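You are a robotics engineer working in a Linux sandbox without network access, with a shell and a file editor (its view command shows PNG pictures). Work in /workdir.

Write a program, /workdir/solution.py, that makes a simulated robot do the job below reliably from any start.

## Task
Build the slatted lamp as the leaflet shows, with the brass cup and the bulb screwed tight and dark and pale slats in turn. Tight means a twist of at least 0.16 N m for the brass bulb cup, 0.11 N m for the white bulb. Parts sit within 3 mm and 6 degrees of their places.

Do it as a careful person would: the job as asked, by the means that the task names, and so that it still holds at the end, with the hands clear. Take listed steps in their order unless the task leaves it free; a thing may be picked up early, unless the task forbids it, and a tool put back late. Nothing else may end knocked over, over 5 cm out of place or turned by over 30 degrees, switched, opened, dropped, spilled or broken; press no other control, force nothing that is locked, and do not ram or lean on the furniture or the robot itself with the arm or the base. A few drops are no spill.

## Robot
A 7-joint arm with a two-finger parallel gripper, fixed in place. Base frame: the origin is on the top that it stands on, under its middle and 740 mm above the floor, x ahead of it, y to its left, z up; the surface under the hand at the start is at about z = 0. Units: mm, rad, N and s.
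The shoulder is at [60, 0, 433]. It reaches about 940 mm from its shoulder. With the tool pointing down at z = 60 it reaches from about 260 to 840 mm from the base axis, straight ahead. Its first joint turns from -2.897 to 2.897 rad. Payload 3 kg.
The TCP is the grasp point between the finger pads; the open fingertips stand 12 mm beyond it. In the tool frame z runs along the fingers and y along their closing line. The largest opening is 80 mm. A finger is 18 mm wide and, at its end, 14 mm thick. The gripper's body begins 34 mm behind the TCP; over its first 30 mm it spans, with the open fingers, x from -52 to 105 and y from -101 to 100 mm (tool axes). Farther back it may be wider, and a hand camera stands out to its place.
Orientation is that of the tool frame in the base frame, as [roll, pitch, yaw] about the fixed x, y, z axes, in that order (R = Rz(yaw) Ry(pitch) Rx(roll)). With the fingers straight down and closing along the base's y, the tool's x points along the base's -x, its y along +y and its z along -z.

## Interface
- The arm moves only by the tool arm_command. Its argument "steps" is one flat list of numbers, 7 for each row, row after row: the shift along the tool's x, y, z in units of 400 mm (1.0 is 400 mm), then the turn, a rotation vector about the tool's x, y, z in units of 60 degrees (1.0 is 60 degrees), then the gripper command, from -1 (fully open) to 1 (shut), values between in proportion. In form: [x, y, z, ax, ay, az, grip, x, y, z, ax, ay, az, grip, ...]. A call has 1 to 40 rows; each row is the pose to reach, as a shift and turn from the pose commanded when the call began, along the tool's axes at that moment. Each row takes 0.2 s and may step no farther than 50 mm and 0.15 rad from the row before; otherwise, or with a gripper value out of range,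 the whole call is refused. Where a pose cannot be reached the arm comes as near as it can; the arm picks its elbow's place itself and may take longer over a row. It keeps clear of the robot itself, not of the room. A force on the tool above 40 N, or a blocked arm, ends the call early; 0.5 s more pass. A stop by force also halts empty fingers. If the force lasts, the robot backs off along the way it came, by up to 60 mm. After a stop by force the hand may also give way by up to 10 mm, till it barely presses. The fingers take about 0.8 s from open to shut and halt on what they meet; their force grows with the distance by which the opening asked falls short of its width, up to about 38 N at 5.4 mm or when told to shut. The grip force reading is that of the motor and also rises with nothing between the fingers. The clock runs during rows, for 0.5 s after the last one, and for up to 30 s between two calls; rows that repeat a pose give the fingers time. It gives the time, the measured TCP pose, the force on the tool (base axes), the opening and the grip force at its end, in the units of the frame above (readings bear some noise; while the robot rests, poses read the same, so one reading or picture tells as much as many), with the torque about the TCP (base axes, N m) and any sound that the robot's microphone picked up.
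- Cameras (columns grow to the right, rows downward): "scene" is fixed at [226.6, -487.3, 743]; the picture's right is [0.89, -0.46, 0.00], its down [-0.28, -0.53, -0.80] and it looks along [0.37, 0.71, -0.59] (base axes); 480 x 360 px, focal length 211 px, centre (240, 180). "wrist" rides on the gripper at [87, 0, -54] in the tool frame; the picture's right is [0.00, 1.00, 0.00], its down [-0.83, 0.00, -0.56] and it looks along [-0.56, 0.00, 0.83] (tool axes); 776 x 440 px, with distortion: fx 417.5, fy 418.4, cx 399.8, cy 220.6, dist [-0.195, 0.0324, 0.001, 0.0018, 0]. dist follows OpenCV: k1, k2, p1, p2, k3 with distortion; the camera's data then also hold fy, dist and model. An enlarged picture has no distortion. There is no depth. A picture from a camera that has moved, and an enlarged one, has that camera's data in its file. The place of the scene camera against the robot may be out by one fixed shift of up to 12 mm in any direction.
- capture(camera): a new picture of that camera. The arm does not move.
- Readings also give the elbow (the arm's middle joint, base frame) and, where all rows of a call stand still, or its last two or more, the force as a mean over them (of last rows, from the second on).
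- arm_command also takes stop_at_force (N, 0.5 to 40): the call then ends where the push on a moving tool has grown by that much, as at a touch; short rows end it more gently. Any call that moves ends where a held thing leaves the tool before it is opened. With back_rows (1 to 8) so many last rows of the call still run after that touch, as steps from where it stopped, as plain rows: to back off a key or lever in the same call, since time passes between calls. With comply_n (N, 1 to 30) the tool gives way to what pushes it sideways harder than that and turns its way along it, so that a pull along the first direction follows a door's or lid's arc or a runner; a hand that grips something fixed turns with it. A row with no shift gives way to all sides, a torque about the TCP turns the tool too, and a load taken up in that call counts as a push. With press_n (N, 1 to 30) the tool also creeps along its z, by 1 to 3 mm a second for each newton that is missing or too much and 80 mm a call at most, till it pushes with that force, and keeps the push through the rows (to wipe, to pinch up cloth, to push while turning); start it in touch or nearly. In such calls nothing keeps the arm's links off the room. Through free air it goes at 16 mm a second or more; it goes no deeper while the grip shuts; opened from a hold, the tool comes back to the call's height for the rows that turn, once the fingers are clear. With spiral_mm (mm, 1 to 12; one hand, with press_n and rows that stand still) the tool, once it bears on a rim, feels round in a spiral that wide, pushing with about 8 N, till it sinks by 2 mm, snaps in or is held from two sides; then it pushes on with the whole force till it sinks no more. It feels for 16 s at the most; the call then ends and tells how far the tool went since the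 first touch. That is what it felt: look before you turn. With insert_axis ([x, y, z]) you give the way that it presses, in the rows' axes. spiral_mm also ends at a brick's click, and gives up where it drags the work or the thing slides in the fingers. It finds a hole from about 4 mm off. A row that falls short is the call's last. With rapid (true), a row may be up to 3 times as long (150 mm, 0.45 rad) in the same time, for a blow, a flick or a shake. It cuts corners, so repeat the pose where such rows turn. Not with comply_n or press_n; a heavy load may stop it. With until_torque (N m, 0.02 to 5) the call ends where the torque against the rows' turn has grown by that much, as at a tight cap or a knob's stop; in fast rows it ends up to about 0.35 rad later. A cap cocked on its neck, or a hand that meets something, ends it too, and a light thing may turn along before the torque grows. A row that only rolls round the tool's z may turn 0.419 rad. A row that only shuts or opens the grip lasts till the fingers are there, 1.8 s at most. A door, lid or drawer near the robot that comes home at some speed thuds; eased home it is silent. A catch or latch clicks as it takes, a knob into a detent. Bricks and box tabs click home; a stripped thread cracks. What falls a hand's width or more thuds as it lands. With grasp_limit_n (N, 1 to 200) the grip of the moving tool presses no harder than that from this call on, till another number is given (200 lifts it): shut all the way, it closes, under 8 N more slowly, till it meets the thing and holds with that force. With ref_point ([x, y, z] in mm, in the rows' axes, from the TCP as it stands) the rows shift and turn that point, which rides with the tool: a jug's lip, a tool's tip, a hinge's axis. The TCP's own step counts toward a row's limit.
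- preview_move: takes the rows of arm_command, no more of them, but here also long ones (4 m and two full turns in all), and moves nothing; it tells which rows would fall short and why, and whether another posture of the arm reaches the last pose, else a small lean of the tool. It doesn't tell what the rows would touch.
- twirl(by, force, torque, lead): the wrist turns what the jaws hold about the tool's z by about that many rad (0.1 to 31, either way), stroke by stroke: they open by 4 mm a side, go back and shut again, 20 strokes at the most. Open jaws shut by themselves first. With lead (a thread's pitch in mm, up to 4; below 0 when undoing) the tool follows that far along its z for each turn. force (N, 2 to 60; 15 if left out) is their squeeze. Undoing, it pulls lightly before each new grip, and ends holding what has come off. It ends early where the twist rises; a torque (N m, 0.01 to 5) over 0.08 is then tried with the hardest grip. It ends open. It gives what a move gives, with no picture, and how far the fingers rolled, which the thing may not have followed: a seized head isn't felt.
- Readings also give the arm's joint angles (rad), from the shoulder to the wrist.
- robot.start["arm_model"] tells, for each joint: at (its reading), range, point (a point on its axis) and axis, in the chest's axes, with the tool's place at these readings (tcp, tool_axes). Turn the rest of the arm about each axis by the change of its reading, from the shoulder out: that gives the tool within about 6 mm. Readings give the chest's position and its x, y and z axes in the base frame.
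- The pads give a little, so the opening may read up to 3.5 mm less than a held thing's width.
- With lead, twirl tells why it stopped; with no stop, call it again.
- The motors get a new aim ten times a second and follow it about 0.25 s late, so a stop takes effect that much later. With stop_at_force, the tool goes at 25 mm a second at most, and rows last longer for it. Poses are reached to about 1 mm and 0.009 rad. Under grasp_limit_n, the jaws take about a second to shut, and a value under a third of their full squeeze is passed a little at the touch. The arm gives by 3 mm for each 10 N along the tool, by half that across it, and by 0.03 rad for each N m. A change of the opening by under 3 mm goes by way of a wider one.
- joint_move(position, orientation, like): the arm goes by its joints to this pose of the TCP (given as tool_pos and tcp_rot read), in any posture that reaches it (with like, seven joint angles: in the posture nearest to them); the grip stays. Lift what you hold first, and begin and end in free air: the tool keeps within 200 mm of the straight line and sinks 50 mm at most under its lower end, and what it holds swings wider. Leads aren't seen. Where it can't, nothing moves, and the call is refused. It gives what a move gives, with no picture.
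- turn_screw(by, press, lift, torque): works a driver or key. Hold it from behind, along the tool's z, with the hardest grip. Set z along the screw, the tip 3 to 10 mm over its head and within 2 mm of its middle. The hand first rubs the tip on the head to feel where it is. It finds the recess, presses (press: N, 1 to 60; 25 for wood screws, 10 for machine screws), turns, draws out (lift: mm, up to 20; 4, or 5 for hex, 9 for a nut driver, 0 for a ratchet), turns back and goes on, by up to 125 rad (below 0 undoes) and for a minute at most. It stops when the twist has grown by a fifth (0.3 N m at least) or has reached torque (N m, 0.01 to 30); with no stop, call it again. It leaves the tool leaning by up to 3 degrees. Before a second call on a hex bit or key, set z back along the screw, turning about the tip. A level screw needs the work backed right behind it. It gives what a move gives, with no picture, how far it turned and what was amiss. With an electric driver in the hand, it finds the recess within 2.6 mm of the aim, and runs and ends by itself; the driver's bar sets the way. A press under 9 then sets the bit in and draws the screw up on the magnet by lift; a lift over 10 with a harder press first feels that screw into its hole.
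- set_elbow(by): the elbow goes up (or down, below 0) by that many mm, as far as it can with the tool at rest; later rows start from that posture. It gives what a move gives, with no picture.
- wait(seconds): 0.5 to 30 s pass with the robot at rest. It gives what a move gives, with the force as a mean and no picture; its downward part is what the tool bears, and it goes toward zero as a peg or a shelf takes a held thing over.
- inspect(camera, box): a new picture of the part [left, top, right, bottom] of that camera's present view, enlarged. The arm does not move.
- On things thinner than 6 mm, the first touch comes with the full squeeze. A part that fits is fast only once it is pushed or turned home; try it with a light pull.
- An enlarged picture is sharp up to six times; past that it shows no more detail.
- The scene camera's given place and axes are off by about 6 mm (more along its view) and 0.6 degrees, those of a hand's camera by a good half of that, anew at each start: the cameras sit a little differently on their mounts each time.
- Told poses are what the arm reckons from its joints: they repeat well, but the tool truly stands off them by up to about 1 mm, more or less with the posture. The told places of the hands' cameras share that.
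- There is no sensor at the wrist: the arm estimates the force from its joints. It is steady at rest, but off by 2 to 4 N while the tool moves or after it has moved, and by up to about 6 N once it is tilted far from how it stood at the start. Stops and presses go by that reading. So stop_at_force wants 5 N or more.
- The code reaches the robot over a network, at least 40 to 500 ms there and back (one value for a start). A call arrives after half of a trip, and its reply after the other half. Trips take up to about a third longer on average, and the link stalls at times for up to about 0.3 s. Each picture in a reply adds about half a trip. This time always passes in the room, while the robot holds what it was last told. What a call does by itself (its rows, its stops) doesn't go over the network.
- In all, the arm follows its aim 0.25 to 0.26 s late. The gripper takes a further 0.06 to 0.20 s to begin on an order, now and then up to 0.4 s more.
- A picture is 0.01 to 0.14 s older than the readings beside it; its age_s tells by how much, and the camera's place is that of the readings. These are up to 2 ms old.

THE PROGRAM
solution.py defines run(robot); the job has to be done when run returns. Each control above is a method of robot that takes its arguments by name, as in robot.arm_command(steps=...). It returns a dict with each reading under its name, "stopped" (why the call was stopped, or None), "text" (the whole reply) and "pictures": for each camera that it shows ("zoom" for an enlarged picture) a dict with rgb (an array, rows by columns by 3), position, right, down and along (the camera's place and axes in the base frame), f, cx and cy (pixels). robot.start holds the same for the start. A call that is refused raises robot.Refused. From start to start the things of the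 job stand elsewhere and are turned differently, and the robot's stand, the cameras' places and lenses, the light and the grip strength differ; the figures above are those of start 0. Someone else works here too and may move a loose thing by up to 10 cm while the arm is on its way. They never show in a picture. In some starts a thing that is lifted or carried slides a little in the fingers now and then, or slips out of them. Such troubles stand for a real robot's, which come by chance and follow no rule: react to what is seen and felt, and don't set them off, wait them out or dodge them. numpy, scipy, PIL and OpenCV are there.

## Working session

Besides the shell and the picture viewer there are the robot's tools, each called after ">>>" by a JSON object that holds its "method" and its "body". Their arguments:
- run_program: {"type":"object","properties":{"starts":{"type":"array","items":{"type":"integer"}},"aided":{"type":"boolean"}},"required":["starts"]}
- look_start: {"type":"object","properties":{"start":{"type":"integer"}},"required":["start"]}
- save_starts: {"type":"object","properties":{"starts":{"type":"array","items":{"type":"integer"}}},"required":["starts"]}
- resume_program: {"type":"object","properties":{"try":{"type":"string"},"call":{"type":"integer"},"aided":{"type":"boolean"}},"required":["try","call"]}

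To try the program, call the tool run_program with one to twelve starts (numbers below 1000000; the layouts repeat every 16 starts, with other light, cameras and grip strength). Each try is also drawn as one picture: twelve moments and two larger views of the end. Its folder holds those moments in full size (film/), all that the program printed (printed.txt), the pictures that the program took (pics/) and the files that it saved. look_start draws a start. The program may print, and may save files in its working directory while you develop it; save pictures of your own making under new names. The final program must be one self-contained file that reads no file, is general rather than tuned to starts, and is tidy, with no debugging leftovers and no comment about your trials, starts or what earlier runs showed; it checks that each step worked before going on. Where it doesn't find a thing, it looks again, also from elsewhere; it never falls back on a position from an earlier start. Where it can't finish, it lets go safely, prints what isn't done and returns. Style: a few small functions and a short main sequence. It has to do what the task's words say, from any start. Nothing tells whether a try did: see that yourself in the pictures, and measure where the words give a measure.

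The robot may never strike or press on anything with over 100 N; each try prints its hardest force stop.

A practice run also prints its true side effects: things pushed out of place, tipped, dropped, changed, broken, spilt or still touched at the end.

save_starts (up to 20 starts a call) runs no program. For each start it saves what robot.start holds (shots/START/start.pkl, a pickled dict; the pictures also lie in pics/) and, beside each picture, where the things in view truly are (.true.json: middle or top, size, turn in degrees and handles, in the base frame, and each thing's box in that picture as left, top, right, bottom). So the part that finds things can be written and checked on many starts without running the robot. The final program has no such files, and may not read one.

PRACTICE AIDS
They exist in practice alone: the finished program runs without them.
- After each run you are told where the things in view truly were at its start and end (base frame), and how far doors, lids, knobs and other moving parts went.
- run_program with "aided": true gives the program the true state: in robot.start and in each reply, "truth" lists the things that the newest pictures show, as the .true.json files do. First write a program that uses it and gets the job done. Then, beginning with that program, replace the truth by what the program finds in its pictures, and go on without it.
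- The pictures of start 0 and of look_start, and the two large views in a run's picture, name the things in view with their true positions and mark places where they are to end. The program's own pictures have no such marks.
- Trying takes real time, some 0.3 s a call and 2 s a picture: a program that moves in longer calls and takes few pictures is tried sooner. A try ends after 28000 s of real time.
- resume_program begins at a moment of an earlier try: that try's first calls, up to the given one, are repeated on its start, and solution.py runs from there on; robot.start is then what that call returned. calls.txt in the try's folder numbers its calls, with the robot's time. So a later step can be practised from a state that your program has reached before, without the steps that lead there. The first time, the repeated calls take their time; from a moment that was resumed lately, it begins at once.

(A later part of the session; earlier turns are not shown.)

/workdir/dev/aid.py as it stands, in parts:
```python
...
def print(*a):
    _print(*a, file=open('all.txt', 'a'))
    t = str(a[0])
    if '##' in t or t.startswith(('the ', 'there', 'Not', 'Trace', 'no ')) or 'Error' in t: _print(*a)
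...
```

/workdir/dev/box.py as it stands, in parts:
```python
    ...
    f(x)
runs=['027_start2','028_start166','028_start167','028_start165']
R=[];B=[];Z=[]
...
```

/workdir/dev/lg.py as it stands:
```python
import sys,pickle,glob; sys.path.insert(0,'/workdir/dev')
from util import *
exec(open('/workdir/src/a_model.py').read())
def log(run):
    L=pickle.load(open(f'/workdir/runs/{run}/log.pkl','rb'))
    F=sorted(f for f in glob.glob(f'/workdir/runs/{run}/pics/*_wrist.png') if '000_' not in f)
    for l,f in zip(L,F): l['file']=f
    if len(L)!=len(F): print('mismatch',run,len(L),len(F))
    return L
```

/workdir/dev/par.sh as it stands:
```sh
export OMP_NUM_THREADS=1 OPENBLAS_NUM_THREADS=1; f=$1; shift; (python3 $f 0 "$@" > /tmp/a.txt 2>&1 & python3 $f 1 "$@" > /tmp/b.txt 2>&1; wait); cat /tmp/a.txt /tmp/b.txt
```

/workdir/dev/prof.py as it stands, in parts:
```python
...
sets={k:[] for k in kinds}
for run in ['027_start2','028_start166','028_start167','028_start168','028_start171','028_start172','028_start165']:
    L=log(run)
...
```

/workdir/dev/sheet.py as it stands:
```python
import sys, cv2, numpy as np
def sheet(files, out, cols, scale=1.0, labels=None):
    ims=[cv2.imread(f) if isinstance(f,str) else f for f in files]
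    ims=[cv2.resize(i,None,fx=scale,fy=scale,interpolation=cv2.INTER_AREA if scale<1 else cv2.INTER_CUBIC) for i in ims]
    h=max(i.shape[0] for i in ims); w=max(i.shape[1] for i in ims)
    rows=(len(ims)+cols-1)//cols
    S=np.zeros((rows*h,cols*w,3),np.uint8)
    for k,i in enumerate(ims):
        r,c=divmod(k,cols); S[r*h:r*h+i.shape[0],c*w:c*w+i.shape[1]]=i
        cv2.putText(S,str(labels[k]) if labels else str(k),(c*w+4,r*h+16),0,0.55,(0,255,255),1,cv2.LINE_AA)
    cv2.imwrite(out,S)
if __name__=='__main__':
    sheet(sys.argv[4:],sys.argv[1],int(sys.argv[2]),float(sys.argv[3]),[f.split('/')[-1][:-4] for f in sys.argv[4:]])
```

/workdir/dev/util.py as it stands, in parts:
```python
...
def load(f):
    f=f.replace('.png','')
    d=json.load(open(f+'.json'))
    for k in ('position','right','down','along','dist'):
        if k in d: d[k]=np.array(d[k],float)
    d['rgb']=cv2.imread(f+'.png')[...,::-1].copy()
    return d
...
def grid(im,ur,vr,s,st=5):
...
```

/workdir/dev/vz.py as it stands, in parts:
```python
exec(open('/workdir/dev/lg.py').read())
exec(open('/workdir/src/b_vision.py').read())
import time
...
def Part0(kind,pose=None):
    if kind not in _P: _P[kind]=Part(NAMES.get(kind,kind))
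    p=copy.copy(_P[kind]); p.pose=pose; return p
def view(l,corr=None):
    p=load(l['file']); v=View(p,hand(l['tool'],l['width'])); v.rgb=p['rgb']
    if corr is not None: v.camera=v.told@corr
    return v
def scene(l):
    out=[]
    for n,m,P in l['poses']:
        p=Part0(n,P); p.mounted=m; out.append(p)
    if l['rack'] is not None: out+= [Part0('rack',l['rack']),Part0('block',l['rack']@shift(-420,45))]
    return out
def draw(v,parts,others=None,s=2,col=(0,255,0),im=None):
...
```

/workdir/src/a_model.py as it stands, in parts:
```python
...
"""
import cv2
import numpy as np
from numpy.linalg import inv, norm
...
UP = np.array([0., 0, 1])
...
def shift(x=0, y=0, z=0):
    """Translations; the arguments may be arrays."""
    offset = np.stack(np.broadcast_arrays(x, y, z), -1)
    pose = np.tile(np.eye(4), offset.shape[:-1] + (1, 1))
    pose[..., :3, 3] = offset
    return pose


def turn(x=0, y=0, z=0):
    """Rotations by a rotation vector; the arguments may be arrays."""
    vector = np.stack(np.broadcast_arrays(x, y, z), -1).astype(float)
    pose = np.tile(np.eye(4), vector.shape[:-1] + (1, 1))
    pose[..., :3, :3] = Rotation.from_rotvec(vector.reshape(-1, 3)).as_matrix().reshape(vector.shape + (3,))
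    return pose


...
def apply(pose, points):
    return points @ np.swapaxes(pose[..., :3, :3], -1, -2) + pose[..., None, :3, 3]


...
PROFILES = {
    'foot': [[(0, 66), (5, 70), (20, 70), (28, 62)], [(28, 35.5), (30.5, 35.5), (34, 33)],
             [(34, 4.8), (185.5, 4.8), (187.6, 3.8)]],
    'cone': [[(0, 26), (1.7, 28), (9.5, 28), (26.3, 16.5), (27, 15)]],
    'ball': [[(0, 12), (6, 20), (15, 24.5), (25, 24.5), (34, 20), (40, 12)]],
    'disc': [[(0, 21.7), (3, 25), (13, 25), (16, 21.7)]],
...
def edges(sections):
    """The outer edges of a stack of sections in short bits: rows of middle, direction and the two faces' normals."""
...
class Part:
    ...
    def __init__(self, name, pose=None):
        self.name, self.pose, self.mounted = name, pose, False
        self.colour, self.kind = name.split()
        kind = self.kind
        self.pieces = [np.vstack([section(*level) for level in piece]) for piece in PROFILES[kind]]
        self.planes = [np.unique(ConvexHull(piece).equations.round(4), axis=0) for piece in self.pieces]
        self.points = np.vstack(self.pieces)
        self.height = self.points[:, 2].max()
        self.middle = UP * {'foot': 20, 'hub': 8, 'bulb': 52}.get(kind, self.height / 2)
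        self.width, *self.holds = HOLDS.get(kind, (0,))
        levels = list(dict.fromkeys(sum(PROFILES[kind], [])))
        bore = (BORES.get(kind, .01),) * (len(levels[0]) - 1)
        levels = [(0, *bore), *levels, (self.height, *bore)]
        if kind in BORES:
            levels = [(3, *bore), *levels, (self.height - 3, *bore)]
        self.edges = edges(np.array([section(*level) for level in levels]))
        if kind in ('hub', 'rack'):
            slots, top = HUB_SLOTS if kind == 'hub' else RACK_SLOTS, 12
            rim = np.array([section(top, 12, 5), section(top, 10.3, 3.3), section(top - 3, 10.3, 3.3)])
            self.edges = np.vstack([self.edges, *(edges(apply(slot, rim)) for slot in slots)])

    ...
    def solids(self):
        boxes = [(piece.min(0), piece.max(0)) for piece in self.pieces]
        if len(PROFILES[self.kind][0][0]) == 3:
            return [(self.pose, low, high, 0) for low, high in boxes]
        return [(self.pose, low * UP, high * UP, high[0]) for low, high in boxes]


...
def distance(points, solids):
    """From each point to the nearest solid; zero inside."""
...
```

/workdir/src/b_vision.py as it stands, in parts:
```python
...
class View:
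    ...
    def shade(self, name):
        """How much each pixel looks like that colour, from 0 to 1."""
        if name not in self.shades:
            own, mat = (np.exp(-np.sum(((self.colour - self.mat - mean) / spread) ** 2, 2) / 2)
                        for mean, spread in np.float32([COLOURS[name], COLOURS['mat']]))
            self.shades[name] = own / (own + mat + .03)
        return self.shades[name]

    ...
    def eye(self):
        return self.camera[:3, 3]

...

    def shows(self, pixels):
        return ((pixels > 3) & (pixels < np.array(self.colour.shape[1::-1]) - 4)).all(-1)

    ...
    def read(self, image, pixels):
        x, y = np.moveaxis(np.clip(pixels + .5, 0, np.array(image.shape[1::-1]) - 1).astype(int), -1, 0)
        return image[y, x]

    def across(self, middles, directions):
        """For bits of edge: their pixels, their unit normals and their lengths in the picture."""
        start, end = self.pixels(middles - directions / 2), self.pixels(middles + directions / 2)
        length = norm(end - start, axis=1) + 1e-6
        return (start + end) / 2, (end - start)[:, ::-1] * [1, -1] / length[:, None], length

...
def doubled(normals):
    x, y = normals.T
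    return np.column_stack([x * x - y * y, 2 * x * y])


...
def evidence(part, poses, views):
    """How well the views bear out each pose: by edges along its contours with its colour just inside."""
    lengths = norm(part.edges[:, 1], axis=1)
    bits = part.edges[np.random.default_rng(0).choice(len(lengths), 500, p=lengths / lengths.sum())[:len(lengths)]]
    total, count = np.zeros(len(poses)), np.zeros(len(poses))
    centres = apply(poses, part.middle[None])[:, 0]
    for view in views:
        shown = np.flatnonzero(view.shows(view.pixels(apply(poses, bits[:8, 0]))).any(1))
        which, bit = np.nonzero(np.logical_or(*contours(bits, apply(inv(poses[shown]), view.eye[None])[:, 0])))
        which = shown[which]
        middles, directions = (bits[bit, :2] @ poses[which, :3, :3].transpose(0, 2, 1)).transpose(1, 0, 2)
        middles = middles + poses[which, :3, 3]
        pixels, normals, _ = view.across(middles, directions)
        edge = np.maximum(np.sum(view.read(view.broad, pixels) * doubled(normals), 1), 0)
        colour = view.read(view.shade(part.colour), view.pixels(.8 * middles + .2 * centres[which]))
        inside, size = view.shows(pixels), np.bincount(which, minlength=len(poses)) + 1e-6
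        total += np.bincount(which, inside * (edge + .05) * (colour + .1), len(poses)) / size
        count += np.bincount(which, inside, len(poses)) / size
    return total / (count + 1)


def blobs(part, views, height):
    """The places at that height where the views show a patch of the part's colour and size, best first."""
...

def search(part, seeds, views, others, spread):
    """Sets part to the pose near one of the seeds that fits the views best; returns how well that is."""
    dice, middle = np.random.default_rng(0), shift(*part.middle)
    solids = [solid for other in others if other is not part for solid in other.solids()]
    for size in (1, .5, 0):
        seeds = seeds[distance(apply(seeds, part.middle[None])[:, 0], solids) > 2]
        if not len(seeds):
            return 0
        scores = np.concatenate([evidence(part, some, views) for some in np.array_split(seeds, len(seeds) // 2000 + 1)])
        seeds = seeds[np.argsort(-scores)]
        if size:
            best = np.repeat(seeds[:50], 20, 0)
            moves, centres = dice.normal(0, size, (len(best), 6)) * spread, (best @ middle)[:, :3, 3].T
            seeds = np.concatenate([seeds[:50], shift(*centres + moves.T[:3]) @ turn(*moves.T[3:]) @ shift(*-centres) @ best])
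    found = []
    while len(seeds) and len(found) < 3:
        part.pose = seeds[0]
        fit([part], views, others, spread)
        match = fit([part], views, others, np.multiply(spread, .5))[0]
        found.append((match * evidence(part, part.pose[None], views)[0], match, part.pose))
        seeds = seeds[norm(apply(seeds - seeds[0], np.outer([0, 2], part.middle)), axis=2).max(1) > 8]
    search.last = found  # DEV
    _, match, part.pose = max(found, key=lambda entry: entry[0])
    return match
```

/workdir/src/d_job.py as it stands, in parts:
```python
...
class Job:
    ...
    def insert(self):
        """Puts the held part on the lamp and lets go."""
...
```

```bash
cd /workdir && cat > dev/t.py <<'E'
exec(open('/workdir/dev/vz.py').read())
CAL=pickle.load(open('dev/cal.pkl','rb'))
for run in [r for r in sorted(os.listdir('runs')) if r.startswith(('027','028','029'))][int(sys.argv[1])::2]:
    L=log(run); V=[view(l,CAL[run]) for l in L[:6]]; S=scene(L[6]); t0=time.time(); out=[]; P=[]
    O=[p for p in S if p.kind in('foot','hub')]
    rack=Part0('wooden rack'); b=blobs(rack,V,35); b=b[distance(b,[s for p in O for s in p.solids()])>30][:5]
    x,y,a=(g.ravel() for g in np.meshgrid(np.arange(-96,97,12),np.arange(-30,31,10),np.arange(30)*np.pi/30))
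    seeds=(shift(b[:,0],b[:,1])[:,None]@turn(z=a)@shift(x,y)).reshape(-1,4,4)
    m=search(rack,seeds,V,O,[6,6,0,0,0,.05]); out.append(f'rack {norm(b-S[-2].centre,axis=1).round()} {m:.2f} {norm(rack.pose[:2,3]-S[-2].pose[:2,3]):.0f} {np.round([f[0] for f in search.last],3)}')
    print(run[9:],round(time.time()-t0),'|'.join(out),flush=True)
E
bash dev/par.sh dev/t.py
```

```text
2 24 rack [ 70.  57. 507. 407. 701.] 0.67 0 [0.25 0.25 0.12]
161 27 rack [ 80.  75. 403. 463. 341.] 0.67 1 [0.25 0.25 0.25]
164 28 rack [ 62.  99. 499. 423. 409.] 0.66 1 [0.23 0.23 0.23]
166 23 rack [ 71.  70. 831. 489. 336.] 0.68 0 [0.26 0.26 0.26]
168 27 rack [ 71. 412.  66. 493. 271.] 0.69 0 [0.24 0.24 0.24]
170 25 rack [ 81. 408. 337. 484.  77.] 0.68 1 [0.26 0.25 0.26]
172 29 rack [ 49. 433. 100. 463. 352.] 0.69 2 [0.23 0.23 0.23]
174 23 rack [422.  46. 326. 691. 391.] 0.73 1 [0.23 0.23 0.23]
182 23 rack [ 52.  56. 853. 934. 500.] 0.72 0 [0.26 0.26 0.26]
160 21 rack [ 75.  68. 400. 640. 465.] 0.70 2 [0.26 0.26 0.26]
163 30 rack [ 89. 424. 546. 410. 358.] 0.71 0 [0.28 0.16 0.28]
165 31 rack [ 34. 470. 488. 407. 326.] 0.68 1 [0.25 0.25 0.25]
167 23 rack [ 36. 330. 510. 407. 409.] 0.69 1 [0.23 0.23 0.12]
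169 20 rack [ 59. 470. 418. 366. 808.] 0.69 0 [0.24 0.24 0.24]
171 21 rack [ 69.  69. 392. 701. 364.] 0.67 1 [0.26 0.26 0.26]
173 26 rack [412. 488.  49. 325. 497.] 0.71 0 [0.25 0.25 0.25]
175 25 rack [407. 501.  32. 267. 324.] 0.70 1 [0.23 0.23 0.23]
```

```bash
cd /workdir && python3 - <<'E'
s=open('src/b_vision.py').read()
s=s.replace("""    bits = part.edges[np.random.default_rng(0).choice(len(lengths), 500, p=lengths / lengths.sum())[:len(lengths)]]
""","""    bits = part.edges[np.random.default_rng(0).choice(len(lengths), 500 if part.round else 90, p=lengths / lengths.sum())]
""")
s=s.replace("""    def shows(self, pixels):""","""    def rays(self, pixels):
        flat = cv2.undistortPoints((pixels.reshape(-1, 1, 2) - self.middle) / self.focal, np.eye(3), np.array(self.lens))
        return (np.insert(flat[:, 0], 2, 1, 1) @ self.camera[:3, :3].T).reshape(*pixels.shape[:-1], 3)

    def shows(self, pixels):""")
s=s.replace("def search(",'''def long_edges(part, views):
    """The ends of straight edges in space that border on the part's colour in all views, best first."""
    rays, ends = [], []
    for view in views:
        tones = (np.clip(60 * view.colour[..., 2] - 100, 0, 255), 255 * view.shade(part.colour))
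        found = [cv2.createLineSegmentDetector().detect(tone.astype(np.uint8))[0] for tone in tones]
        lines = np.vstack([lines.reshape(-1, 2, 2) for lines in found if lines is not None])
        rays.append(view.rays(lines[norm(lines[:, 0] - lines[:, 1], axis=1) > 22].astype(float)))
    for (one, near), (other, far) in permutations(zip(views, rays), 2):
        planes = np.cross(far[:, 0], far[:, 1])
        depths = planes @ (other.eye - one.eye) / (near @ planes.T + 1e-9)
        ends.append((one.eye + depths.transpose(0, 2, 1)[..., None] * near[:, None]).reshape(-1, 2, 3))
    ends = np.concatenate(ends)
    lengths = norm(ends[:, 0] - ends[:, 1], axis=1)
    ends = ends[(lengths > 30) & (lengths < 125) & ((ends[..., 2] > -4) & (ends[..., 2] < 280)).all(1)]
    points = np.linspace(ends[:, 0], ends[:, 1], 12, axis=1).reshape(-1, 3)
    directions = np.repeat(ends[:, 1] - ends[:, 0], 12, 0) / 20
    scores = 0
    for view in views:
        pixels, normals, _ = view.across(points, directions)
        edge = np.maximum(np.sum(view.read(view.broad, pixels) * doubled(normals), 1), 0)
        colour = np.maximum(*(view.read(view.shade(part.colour), pixels + side * normals) for side in (-3, 3)))
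        scores = scores + (view.shows(pixels) * edge * colour).reshape(-1, 12).mean(1)
    return ends[np.argsort(-scores)]


def guesses(part, views, solids):
    """Poses in which a part may have come to lie, going by its colour or its long edges in the views."""
    if part.round:
        attitudes = (turn(z=np.arange(15) * np.pi / 7.5)[:, None] @ turn(y=np.arange(9) * np.pi / 8)).reshape(-1, 4, 4)
        attitudes = attitudes @ shift(*-part.middle)
        attitudes = shift(z=-apply(attitudes, part.points)[..., 2].min(1)) @ attitudes
        spots = [(x, y, z) for z in (0, 17, 28) for x, y, _ in blobs(part, views, z + min(part.middle[2], 25))[:6]]
        return (shift(*np.reshape(spots, (-1, 3)).T)[:, None] @ attitudes).reshape(-1, 4, 4)
    ends, frames = long_edges(part, views), []
    ends = ends[distance(ends.mean(1), solids) > 2]
    while len(ends) and len(frames) < 20:
        middle, (x, y, z) = ends[0].mean(0), ends[0, 1] - ends[0, 0]
        frames.append(shift(*middle) @ turn(z=np.arctan2(y, x)) @ turn(y=np.arctan2(np.hypot(x, y), z)))
        ends = ends[norm(apply(inv(frames[-1]), ends)[..., :2], axis=2).max(1) > 3]
    flip, roll, side, slide = (grid.ravel() for grid in np.meshgrid([0, 1], range(12), [-4, 4], range(28, 90, 10)))
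    ways = turn(x=flip * np.pi) @ turn(z=roll * np.pi / 6) @ shift(15, side, -slide)
    return (np.reshape(frames, (-1, 1, 4, 4)) @ ways).reshape(-1, 4, 4)


def search(''')
open('src/b_vision.py','w').write(s)
s=open('src/a_model.py').read()
s=s.replace("import cv2\n","from itertools import permutations\n\nimport cv2\n")
s=s.replace("""        self.middle = UP""","""        self.round = len(PROFILES[kind][0][0]) == 2
        self.middle = UP""").replace("if len(PROFILES[self.kind][0][0]) == 3:","if not self.round:")
open('src/a_model.py','w').write(s)
E
cat > dev/fal.py <<'E'
exec(open('/workdir/dev/vz.py').read())
from sheet import sheet
CAL=pickle.load(open('dev/cal.pkl','rb'))
ims=[]
for run in [r for r in sorted(os.listdir('runs')) if r.startswith(('029'))][int(sys.argv[1])::2]:
    L=[l for l in log(run) if l['tag']=='fallen']; G={}
    for l in L: G.setdefault(tuple(l['at']),[]).append(l)
    for ls in G.values():
        name=ls[0]['part']; kind=name.split()[-1]
        if (kind=='slat')!=(sys.argv[2]=='slat'): continue
        V=[view(l,CAL[run]) for l in ls]; S=scene(ls[0]); t0=time.time(); p=Part0(name)
        T={tuple(t['centre']):t for l in ls for t in l['truth'] if t['name'].split()[-1]==kind and (kind!='slat' or t['name']==name)}
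        # slats known to be standing in the rack
        S=[q for q in S if q.kind!='slat' or any(norm(np.subtract(t['centre'],q.centre))<8 for l in ls for t in l['truth'])]
        sol=[s for q in S if q.kind!='rack' for s in q.solids()]
        g=guesses(p,V,sol); m=search(p,g,V,S,[3,3,3,.12,.12,.12] if p.round else [2.5,2.5,2.5,.05,.05,.05])
        if not m: print(run[9:],name,'none'); continue
        c=apply(p.pose,UP*p.height/2)[0]; t=min(T.values(),key=lambda t:norm(t['centre']-c)) if T else dict(centre=c*0,tilt=-1)
        print(run[9:],name,len(V),f'{time.time()-t0:.0f}s m{m:.2f}',np.round([f[0] for f in search.last],2),'err',(c-t['centre']).round(1),'tilt',round(np.degrees(np.arccos(np.clip(p.pose[2,2],-1,1)))),t['tilt'],'z',round(c[2]),'from',(c[:2]-ls[0]['at'][:2]).round(),flush=True)
        for v in V[:2]:
            im=draw(v,[p],S,s=1); x,y=np.clip(v.pixels(p.centre),[100,100],[676,340]).astype(int); ims.append(im[y-100:y+100,x-100:x+100])
sheet(ims,f'dev/f{sys.argv[1]}.png',8)
E
bash dev/par.sh dev/fal.py round
```

```text
173 cone 4 2s m0.92 [0.47 0.27 0.47] err [0.2 0.2 0. ] tilt 1 0 z 14 from [ 1. -0.]
173 disc 4 2s m0.97 [0.58 0.58 0.58] err [-1.1  0.5 -0.8] tilt 1 0 z 7 from [-5.  3.]
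173 spool 4 1s m0.86 [0.37 0.37 0.38] err [-1.2  0.3 -0.7] tilt 0 0 z 15 from [-1.  0.]
173 hub 3 3s m0.94 [0.34 0.25 0.33] err [-1.  -0.3 -0.8] tilt 0 0 z 11 from [-3. -3.]
173 cup 4 2s m0.96 [0.45 0.39 0.44] err [-0.8  0.5 -2. ] tilt 0 0 z 22 from [-1.  1.]
173 bulb 4 1s m0.87 [0.34 0.36 0.33] err [-0.5  0.2 -0.9] tilt 1 0 z 39 from [1. 0.]
175 cone 4 2s m0.94 [0.49 0.48 0.49] err [ 0.9  0.5 -0.5] tilt 1 0 z 13 from [2. 1.]
175 disc 4 2s m0.95 [0.57 0.56 0.56] err [ 0.7  0.5 -0.2] tilt 1 0 z 8 from [ 0. -1.]
175 spool none
175 hub 3 3s m0.95 [0.35 0.28 0.34] err [ 0.8  0.5 -0.1] tilt 0 0 z 12 from [-1.  1.]
175 cup 3 2s m0.97 [0.39 0.36 0.35] err [ 0.8  0.5 -1.7] tilt 0 0 z 22 from [3. 0.]
175 bulb 4 1s m0.72 [0.24 0.2  0.2 ] err [-8.4  6.2  3.4] tilt 38 0 z 43 from [-6.  5.]
174 cone 3 1s m0.96 [0.46 0.46 0.46] err [-0.6 -0.2 -0.4] tilt 1 0 z 14 from [2. 7.]
174 ball 4 2s m0.96 [0.41 0.42 0.33] err [-0.3 -0.2 -0.3] tilt 65 115 z 23 from [-21. 115.]
174 disc 3 1s m0.99 [0.54 0.54 0.53] err [-0.2  0.5 -0.6] tilt 180 0 z 7 from [11. -6.]
174 spool 3 1s m0.86 [0.32 0.31 0.31] err [-1.5 -0.2 -0.6] tilt 179 0 z 15 from [-0.  4.]
174 hub 4 4s m0.97 [0.39 0.31 0.39] err [-0.5  0.4 -0.6] tilt 0 0 z 11 from [-0.  0.]
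174 cup 4 2s m0.97 [0.35 0.35 0.35] err [-1.   0.2 -0.6] tilt 1 0 z 23 from [0. 1.]
174 bulb 4 1s m0.74 [0.24 0.23 0.22] err [-1.1  8.5  1.7] tilt 29 0 z 42 from [-1.  9.]
182 cone 3 1s m0.93 [0.45 0.43 0.43] err [ 0.3 -0.1 -0.5] tilt 2 0 z 14 from [ 3. -2.]
182 ball 3 1s m0.95 [0.42 0.42 0.32] err [-0.2 -0.6 -0.4] tilt 0 0 z 20 from [-0. -1.]
182 disc 3 1s m0.92 [0.43 0.41 0.42] err [ 0.7 -0.4 -0.6] tilt 1 0 z 7 from [1. 0.]
182 spool 3 1s m0.85 [0.31 0.3  0.27] err [ 0.4  0.1 -0.3] tilt 1 0 z 16 from [ 3. -2.]
182 hub 3 2s m0.94 [0.34 0.34 0.34] err [-0.1 -0.2 -1. ] tilt 0 0 z 11 from [4. 1.]
182 cup 4 1s m0.97 [0.51 0.44 0.48] err [-0.1 -0.6 -1.4] tilt 1 0 z 23 from [1. 2.]
182 bulb 4 1s m0.86 [0.31 0.3  0.33] err [ 0.4 -0.7  0. ] tilt 1 0 z 40 from [2. 1.]
```

```bash
cd /workdir && bash dev/par.sh dev/fal.py slat
```

```text
173 maple slat 3 3s m0.85 [0.4  0.29 0.29] err [ 0.1  0.5 -0.6] tilt 100 100 z 13 from [ 18. -53.]
173 maple slat 4 4s m0.85 [0.36 0.29 0.27] err [-0.7  0.1 -0.2] tilt 100 100 z 14 from [ 104. -129.]
173 walnut slat 3 3s m0.92 [0.37 0.32 0.2 ] err [-0.4  0.8 -0.8] tilt 8 8 z 61 from [-60. -75.]
173 walnut slat 2 1s m0.88 [0.31 0.25 0.24] err [ 0.3 -0.6 -0.2] tilt 0 0 z 62 from [-0. -2.]
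173 maple slat 3 2s m0.70 [0.28 0.26 0.25] err [-5.  -4.7  2. ] tilt 90 90 z 17 from [ 28. -72.]
173 maple slat 4 3s m0.72 [0.26 0.31 0.27] err [-0.9 -0.4  0.6] tilt 81 100 z 15 from [ 120. -161.]
173 walnut slat 4 2s m0.77 [0.31 0.35 0.3 ] err [-0.  -0.8 -0.6] tilt 90 90 z 3 from [-57.  29.]
175 walnut slat 4 3s m0.75 [0.26 0.29 0.27] err [-0.6  0.3 -2.1] tilt 90 90 z 13 from [48. 63.]
175 maple slat 4 3s m0.60 [0.14 0.09 0.13] err [ 58.8 -10.6 -46.7] tilt 90 0 z 15 from [ -1. -81.]
175 walnut slat 4 3s m0.87 [0.31 0.36 0.31] err [ 0.2 -0.1 -1.4] tilt 0 0 z 73 from [-0. -1.]
175 walnut slat 3 2s m0.80 [0.31 0.24 0.19] err [-0.3  0.3 -0.9] tilt 0 0 z 73 from [-134.  -76.]
175 maple slat 4 3s m0.69 [0.28 0.27 0.26] err [ -38.6 -293.4  -55.3] tilt 89 0 z 7 from [-218. -294.]
175 maple slat 3 2s m0.38 [0.07 0.1  0.06] err [-39.8  52.9 -48. ] tilt 163 0 z 26 from [-39.  53.]
175 maple slat 4 4s m0.80 [0.34 0.34 0.34] err [-0.2 -0.4 -0.4] tilt 104 104 z 19 from [-81. -99.]
174 walnut slat 3 2s m0.76 [0.31 0.22 0.3 ] err [-0.9 -0.4 -0.3] tilt 105 105 z 19 from [  4. -53.]
174 walnut slat 4 4s m0.90 [0.35 0.27 0.37] err [-1.   0.6  0.3] tilt 101 100 z 14 from [ 14. -55.]
174 maple slat 4 3s m0.43 [0.1  0.   0.12] err [ 26.  -49.  -48.3] tilt 89 0 z 14 from [ 25. -49.]
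174 walnut slat 4 4s m0.73 [0.35 0.34 0.29] err [-0.2  0.3  0.8] tilt 31 32 z 51 from [-5. 34.]
174 walnut slat 4 4s m0.83 [0.35 0.26 0.35] err [-0.6  0.8  0.5] tilt 100 100 z 14 from [ -62. -109.]
174 maple slat 3 2s m0.91 [0.41 0.3  0.41] err [-0.5  0.5 -0.7] tilt 100 100 z 14 from [-16. -60.]
174 maple slat 4 3s m0.92 [0.36 0.4  0.29] err [-0.8 -0.3 -0.3] tilt 90 90 z 15 from [58.  1.]
174 maple slat 3 2s m0.85 [0.37 0.29 0.37] err [-0.7  0.6 -0.3] tilt 100 100 z 15 from [-142. -119.]
182 maple slat 3 2s m0.88 [0.31 0.26 0.25] err [-0.5 -0.7 -0.4] tilt 90 90 z 15 from [48. 54.]
182 walnut slat 3 2s m1.00 [0.17 0.25 0.15] err [ 18.1  -3.6 -71.7] tilt 90 0 z -10 from [40.  1.]
182 maple slat 4 3s m0.80 [0.43 0.42 0.41] err [ 0.1 -0.   0.7] tilt 90 90 z 5 from [ 52. -64.]
182 maple slat 4 4s m0.75 [0.39 0.38 0.38] err [0.2 0.2 1.6] tilt 91 90 z 6 from [  -3. -107.]
182 walnut slat 4 3s m0.82 [0.31 0.16 0.32] err [ 0.4 -0.4 -0.6] tilt 0 0 z 73 from [-3.  1.]
182 maple slat 3 2s m0.80 [0.38 0.37 0.37] err [0.2 0.2 1.1] tilt 91 90 z 5 from [ -56. -157.]
182 walnut slat 3 3s m0.86 [0.32 0.27 0.23] err [-0.4 -0.5 -0.4] tilt 8 8 z 62 from [-7.  5.]
```

```bash
cd /workdir && python3 -c "
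import cv2,numpy as np
a=cv2.imread('dev/f0.png');b=cv2.imread('dev/f1.png');cv2.imwrite('dev/s.png',np.vstack([a,b]))"
```

```text
(no output)
```

View /workdir/dev/s.png

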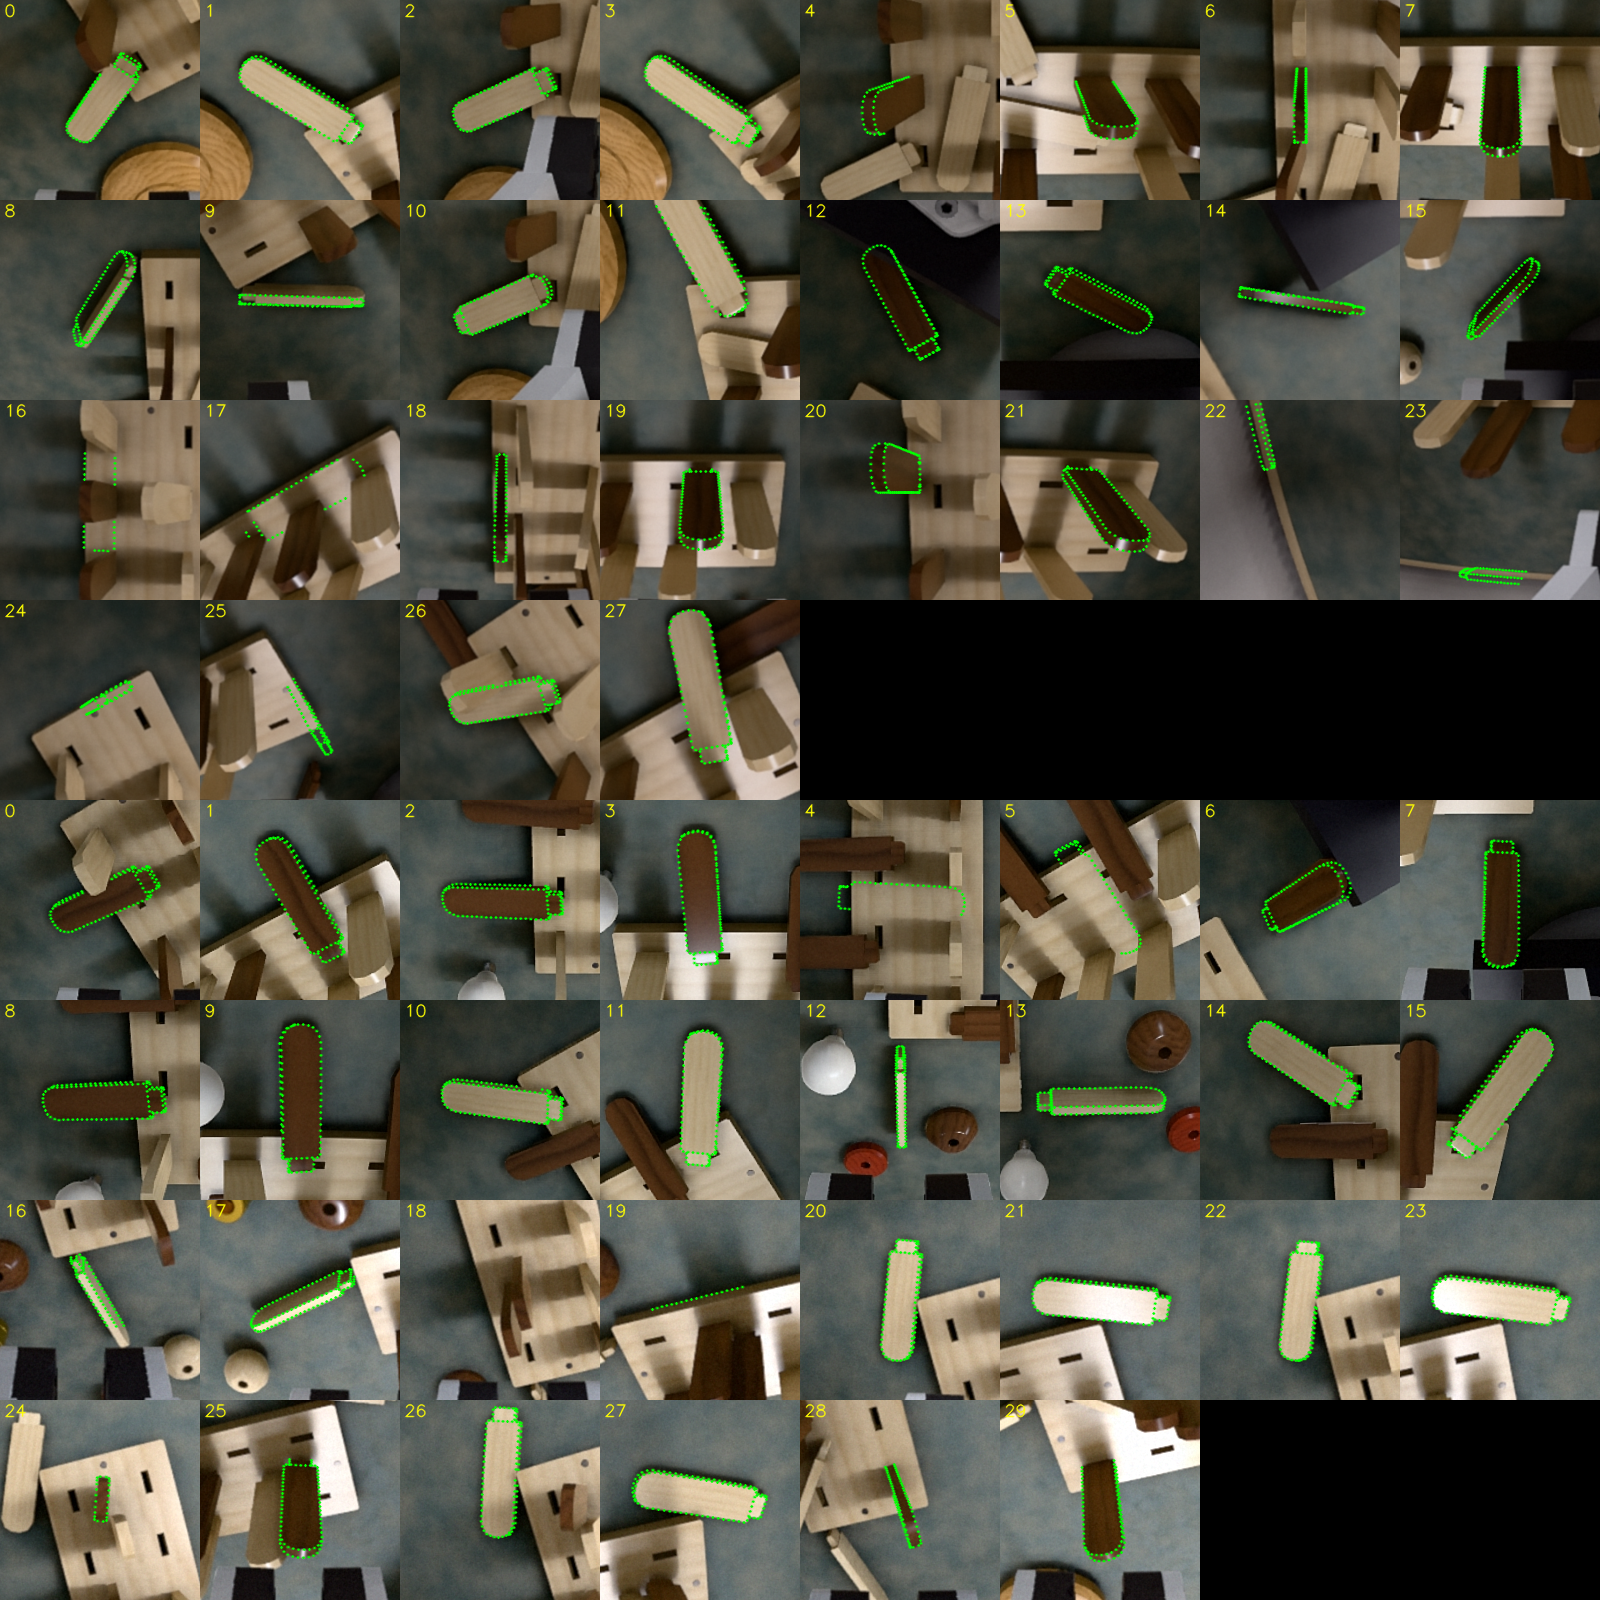

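```bash
cd /workdir && cat > dev/t.py <<'E'
exec(open('/workdir/dev/vz.py').read())
from sheet import sheet
CAL=pickle.load(open('dev/cal.pkl','rb')); ims=[]
for run in ['028_start165','028_start172','028_start161','028_start164']:
    L=log(run); R=L[8]['rack']; u,v=np.meshgrid(np.arange(-1000,700,2.5),np.arange(400,-620,-2.5)); G=apply(R,np.dstack([u,v,u*0])); A=[]
    for l in L[:6]:
        w=view(l,CAL[run]); px=w.pixels(G); im=w.read(w.rgb,px).astype(float); im[~w.shows(px)]=np.nan; A.append(im)
    im=np.nan_to_num(np.nanmedian(A,0)).astype(np.uint8)[...,::-1].copy()
    for x in range(-1000,700,100): cv2.putText(im,str(x//100),(int((x+1000)/2.5),400),0,.4,(0,255,255)); cv2.line(im,(int((x+1000)/2.5),380),(int((x+1000)/2.5),408),(0,255,255))
    cv2.rectangle(im,(int(115/2.5),int(75/2.5)),(int(1515/2.5),int(900/2.5)),(255,0,255),1)
    ims.append(im)
sheet(ims,'dev/s.png',2)
E
python3 dev/t.py 2>/dev/null; cat runs/028_start160/all.txt | head -20;  cat runs/028_start163/all.txt | grep -n -B3 -A6 '##' | head -50
```

```text
survey done 0 8 38.6
  ## 55.9 foot in hand off [ 0.3 -0.6 12.4] tilt 0 0 w 9.6
Not finished: the foot has left the fingers
8-108.5 ball seat (array([0., 0., 0.]), 0)
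9-   lower 0 -0.9 [-0.2, 5.0, 0.1]
10-138.0 disc seat (array([0., 0., 0.]), 0)
11:  ## 155.1 spool in hand off [ 1.  -1.8 -1.7] tilt 1 1 w 38.6
12-   lower 0 45.5 [0.3, 1.8, 0.6]
13-   lower 1 45.2 [-1.2, 0.7, 0.6]
14-   lower 2 -0.9 [-0.9, 2.0, 0.0]
15-174.6 spool seat (array([-1.,  0.,  0.]), 0)
16-   lower 0 0.2 [-1.8, -2.1, 4.4]
17-204.6 hub seat (array([0., 0., 1.]), 0)
--
43-   lower 0 0.9 [-1.3, 0.9, 1.2]
44-783.4 maple slat seat (array([ 0. , -0.9,  0.5]), 0)
45-the arm was stopped on its way
46:  ## recover 795.3 None None [286.  -74.9 156.7] 17.7
47-   lower 0 0.9 [-0.6, -0.5, 2.3]
48-827.7 maple slat seat (array([ 0.1, -0. ,  0.5]), 0)
```

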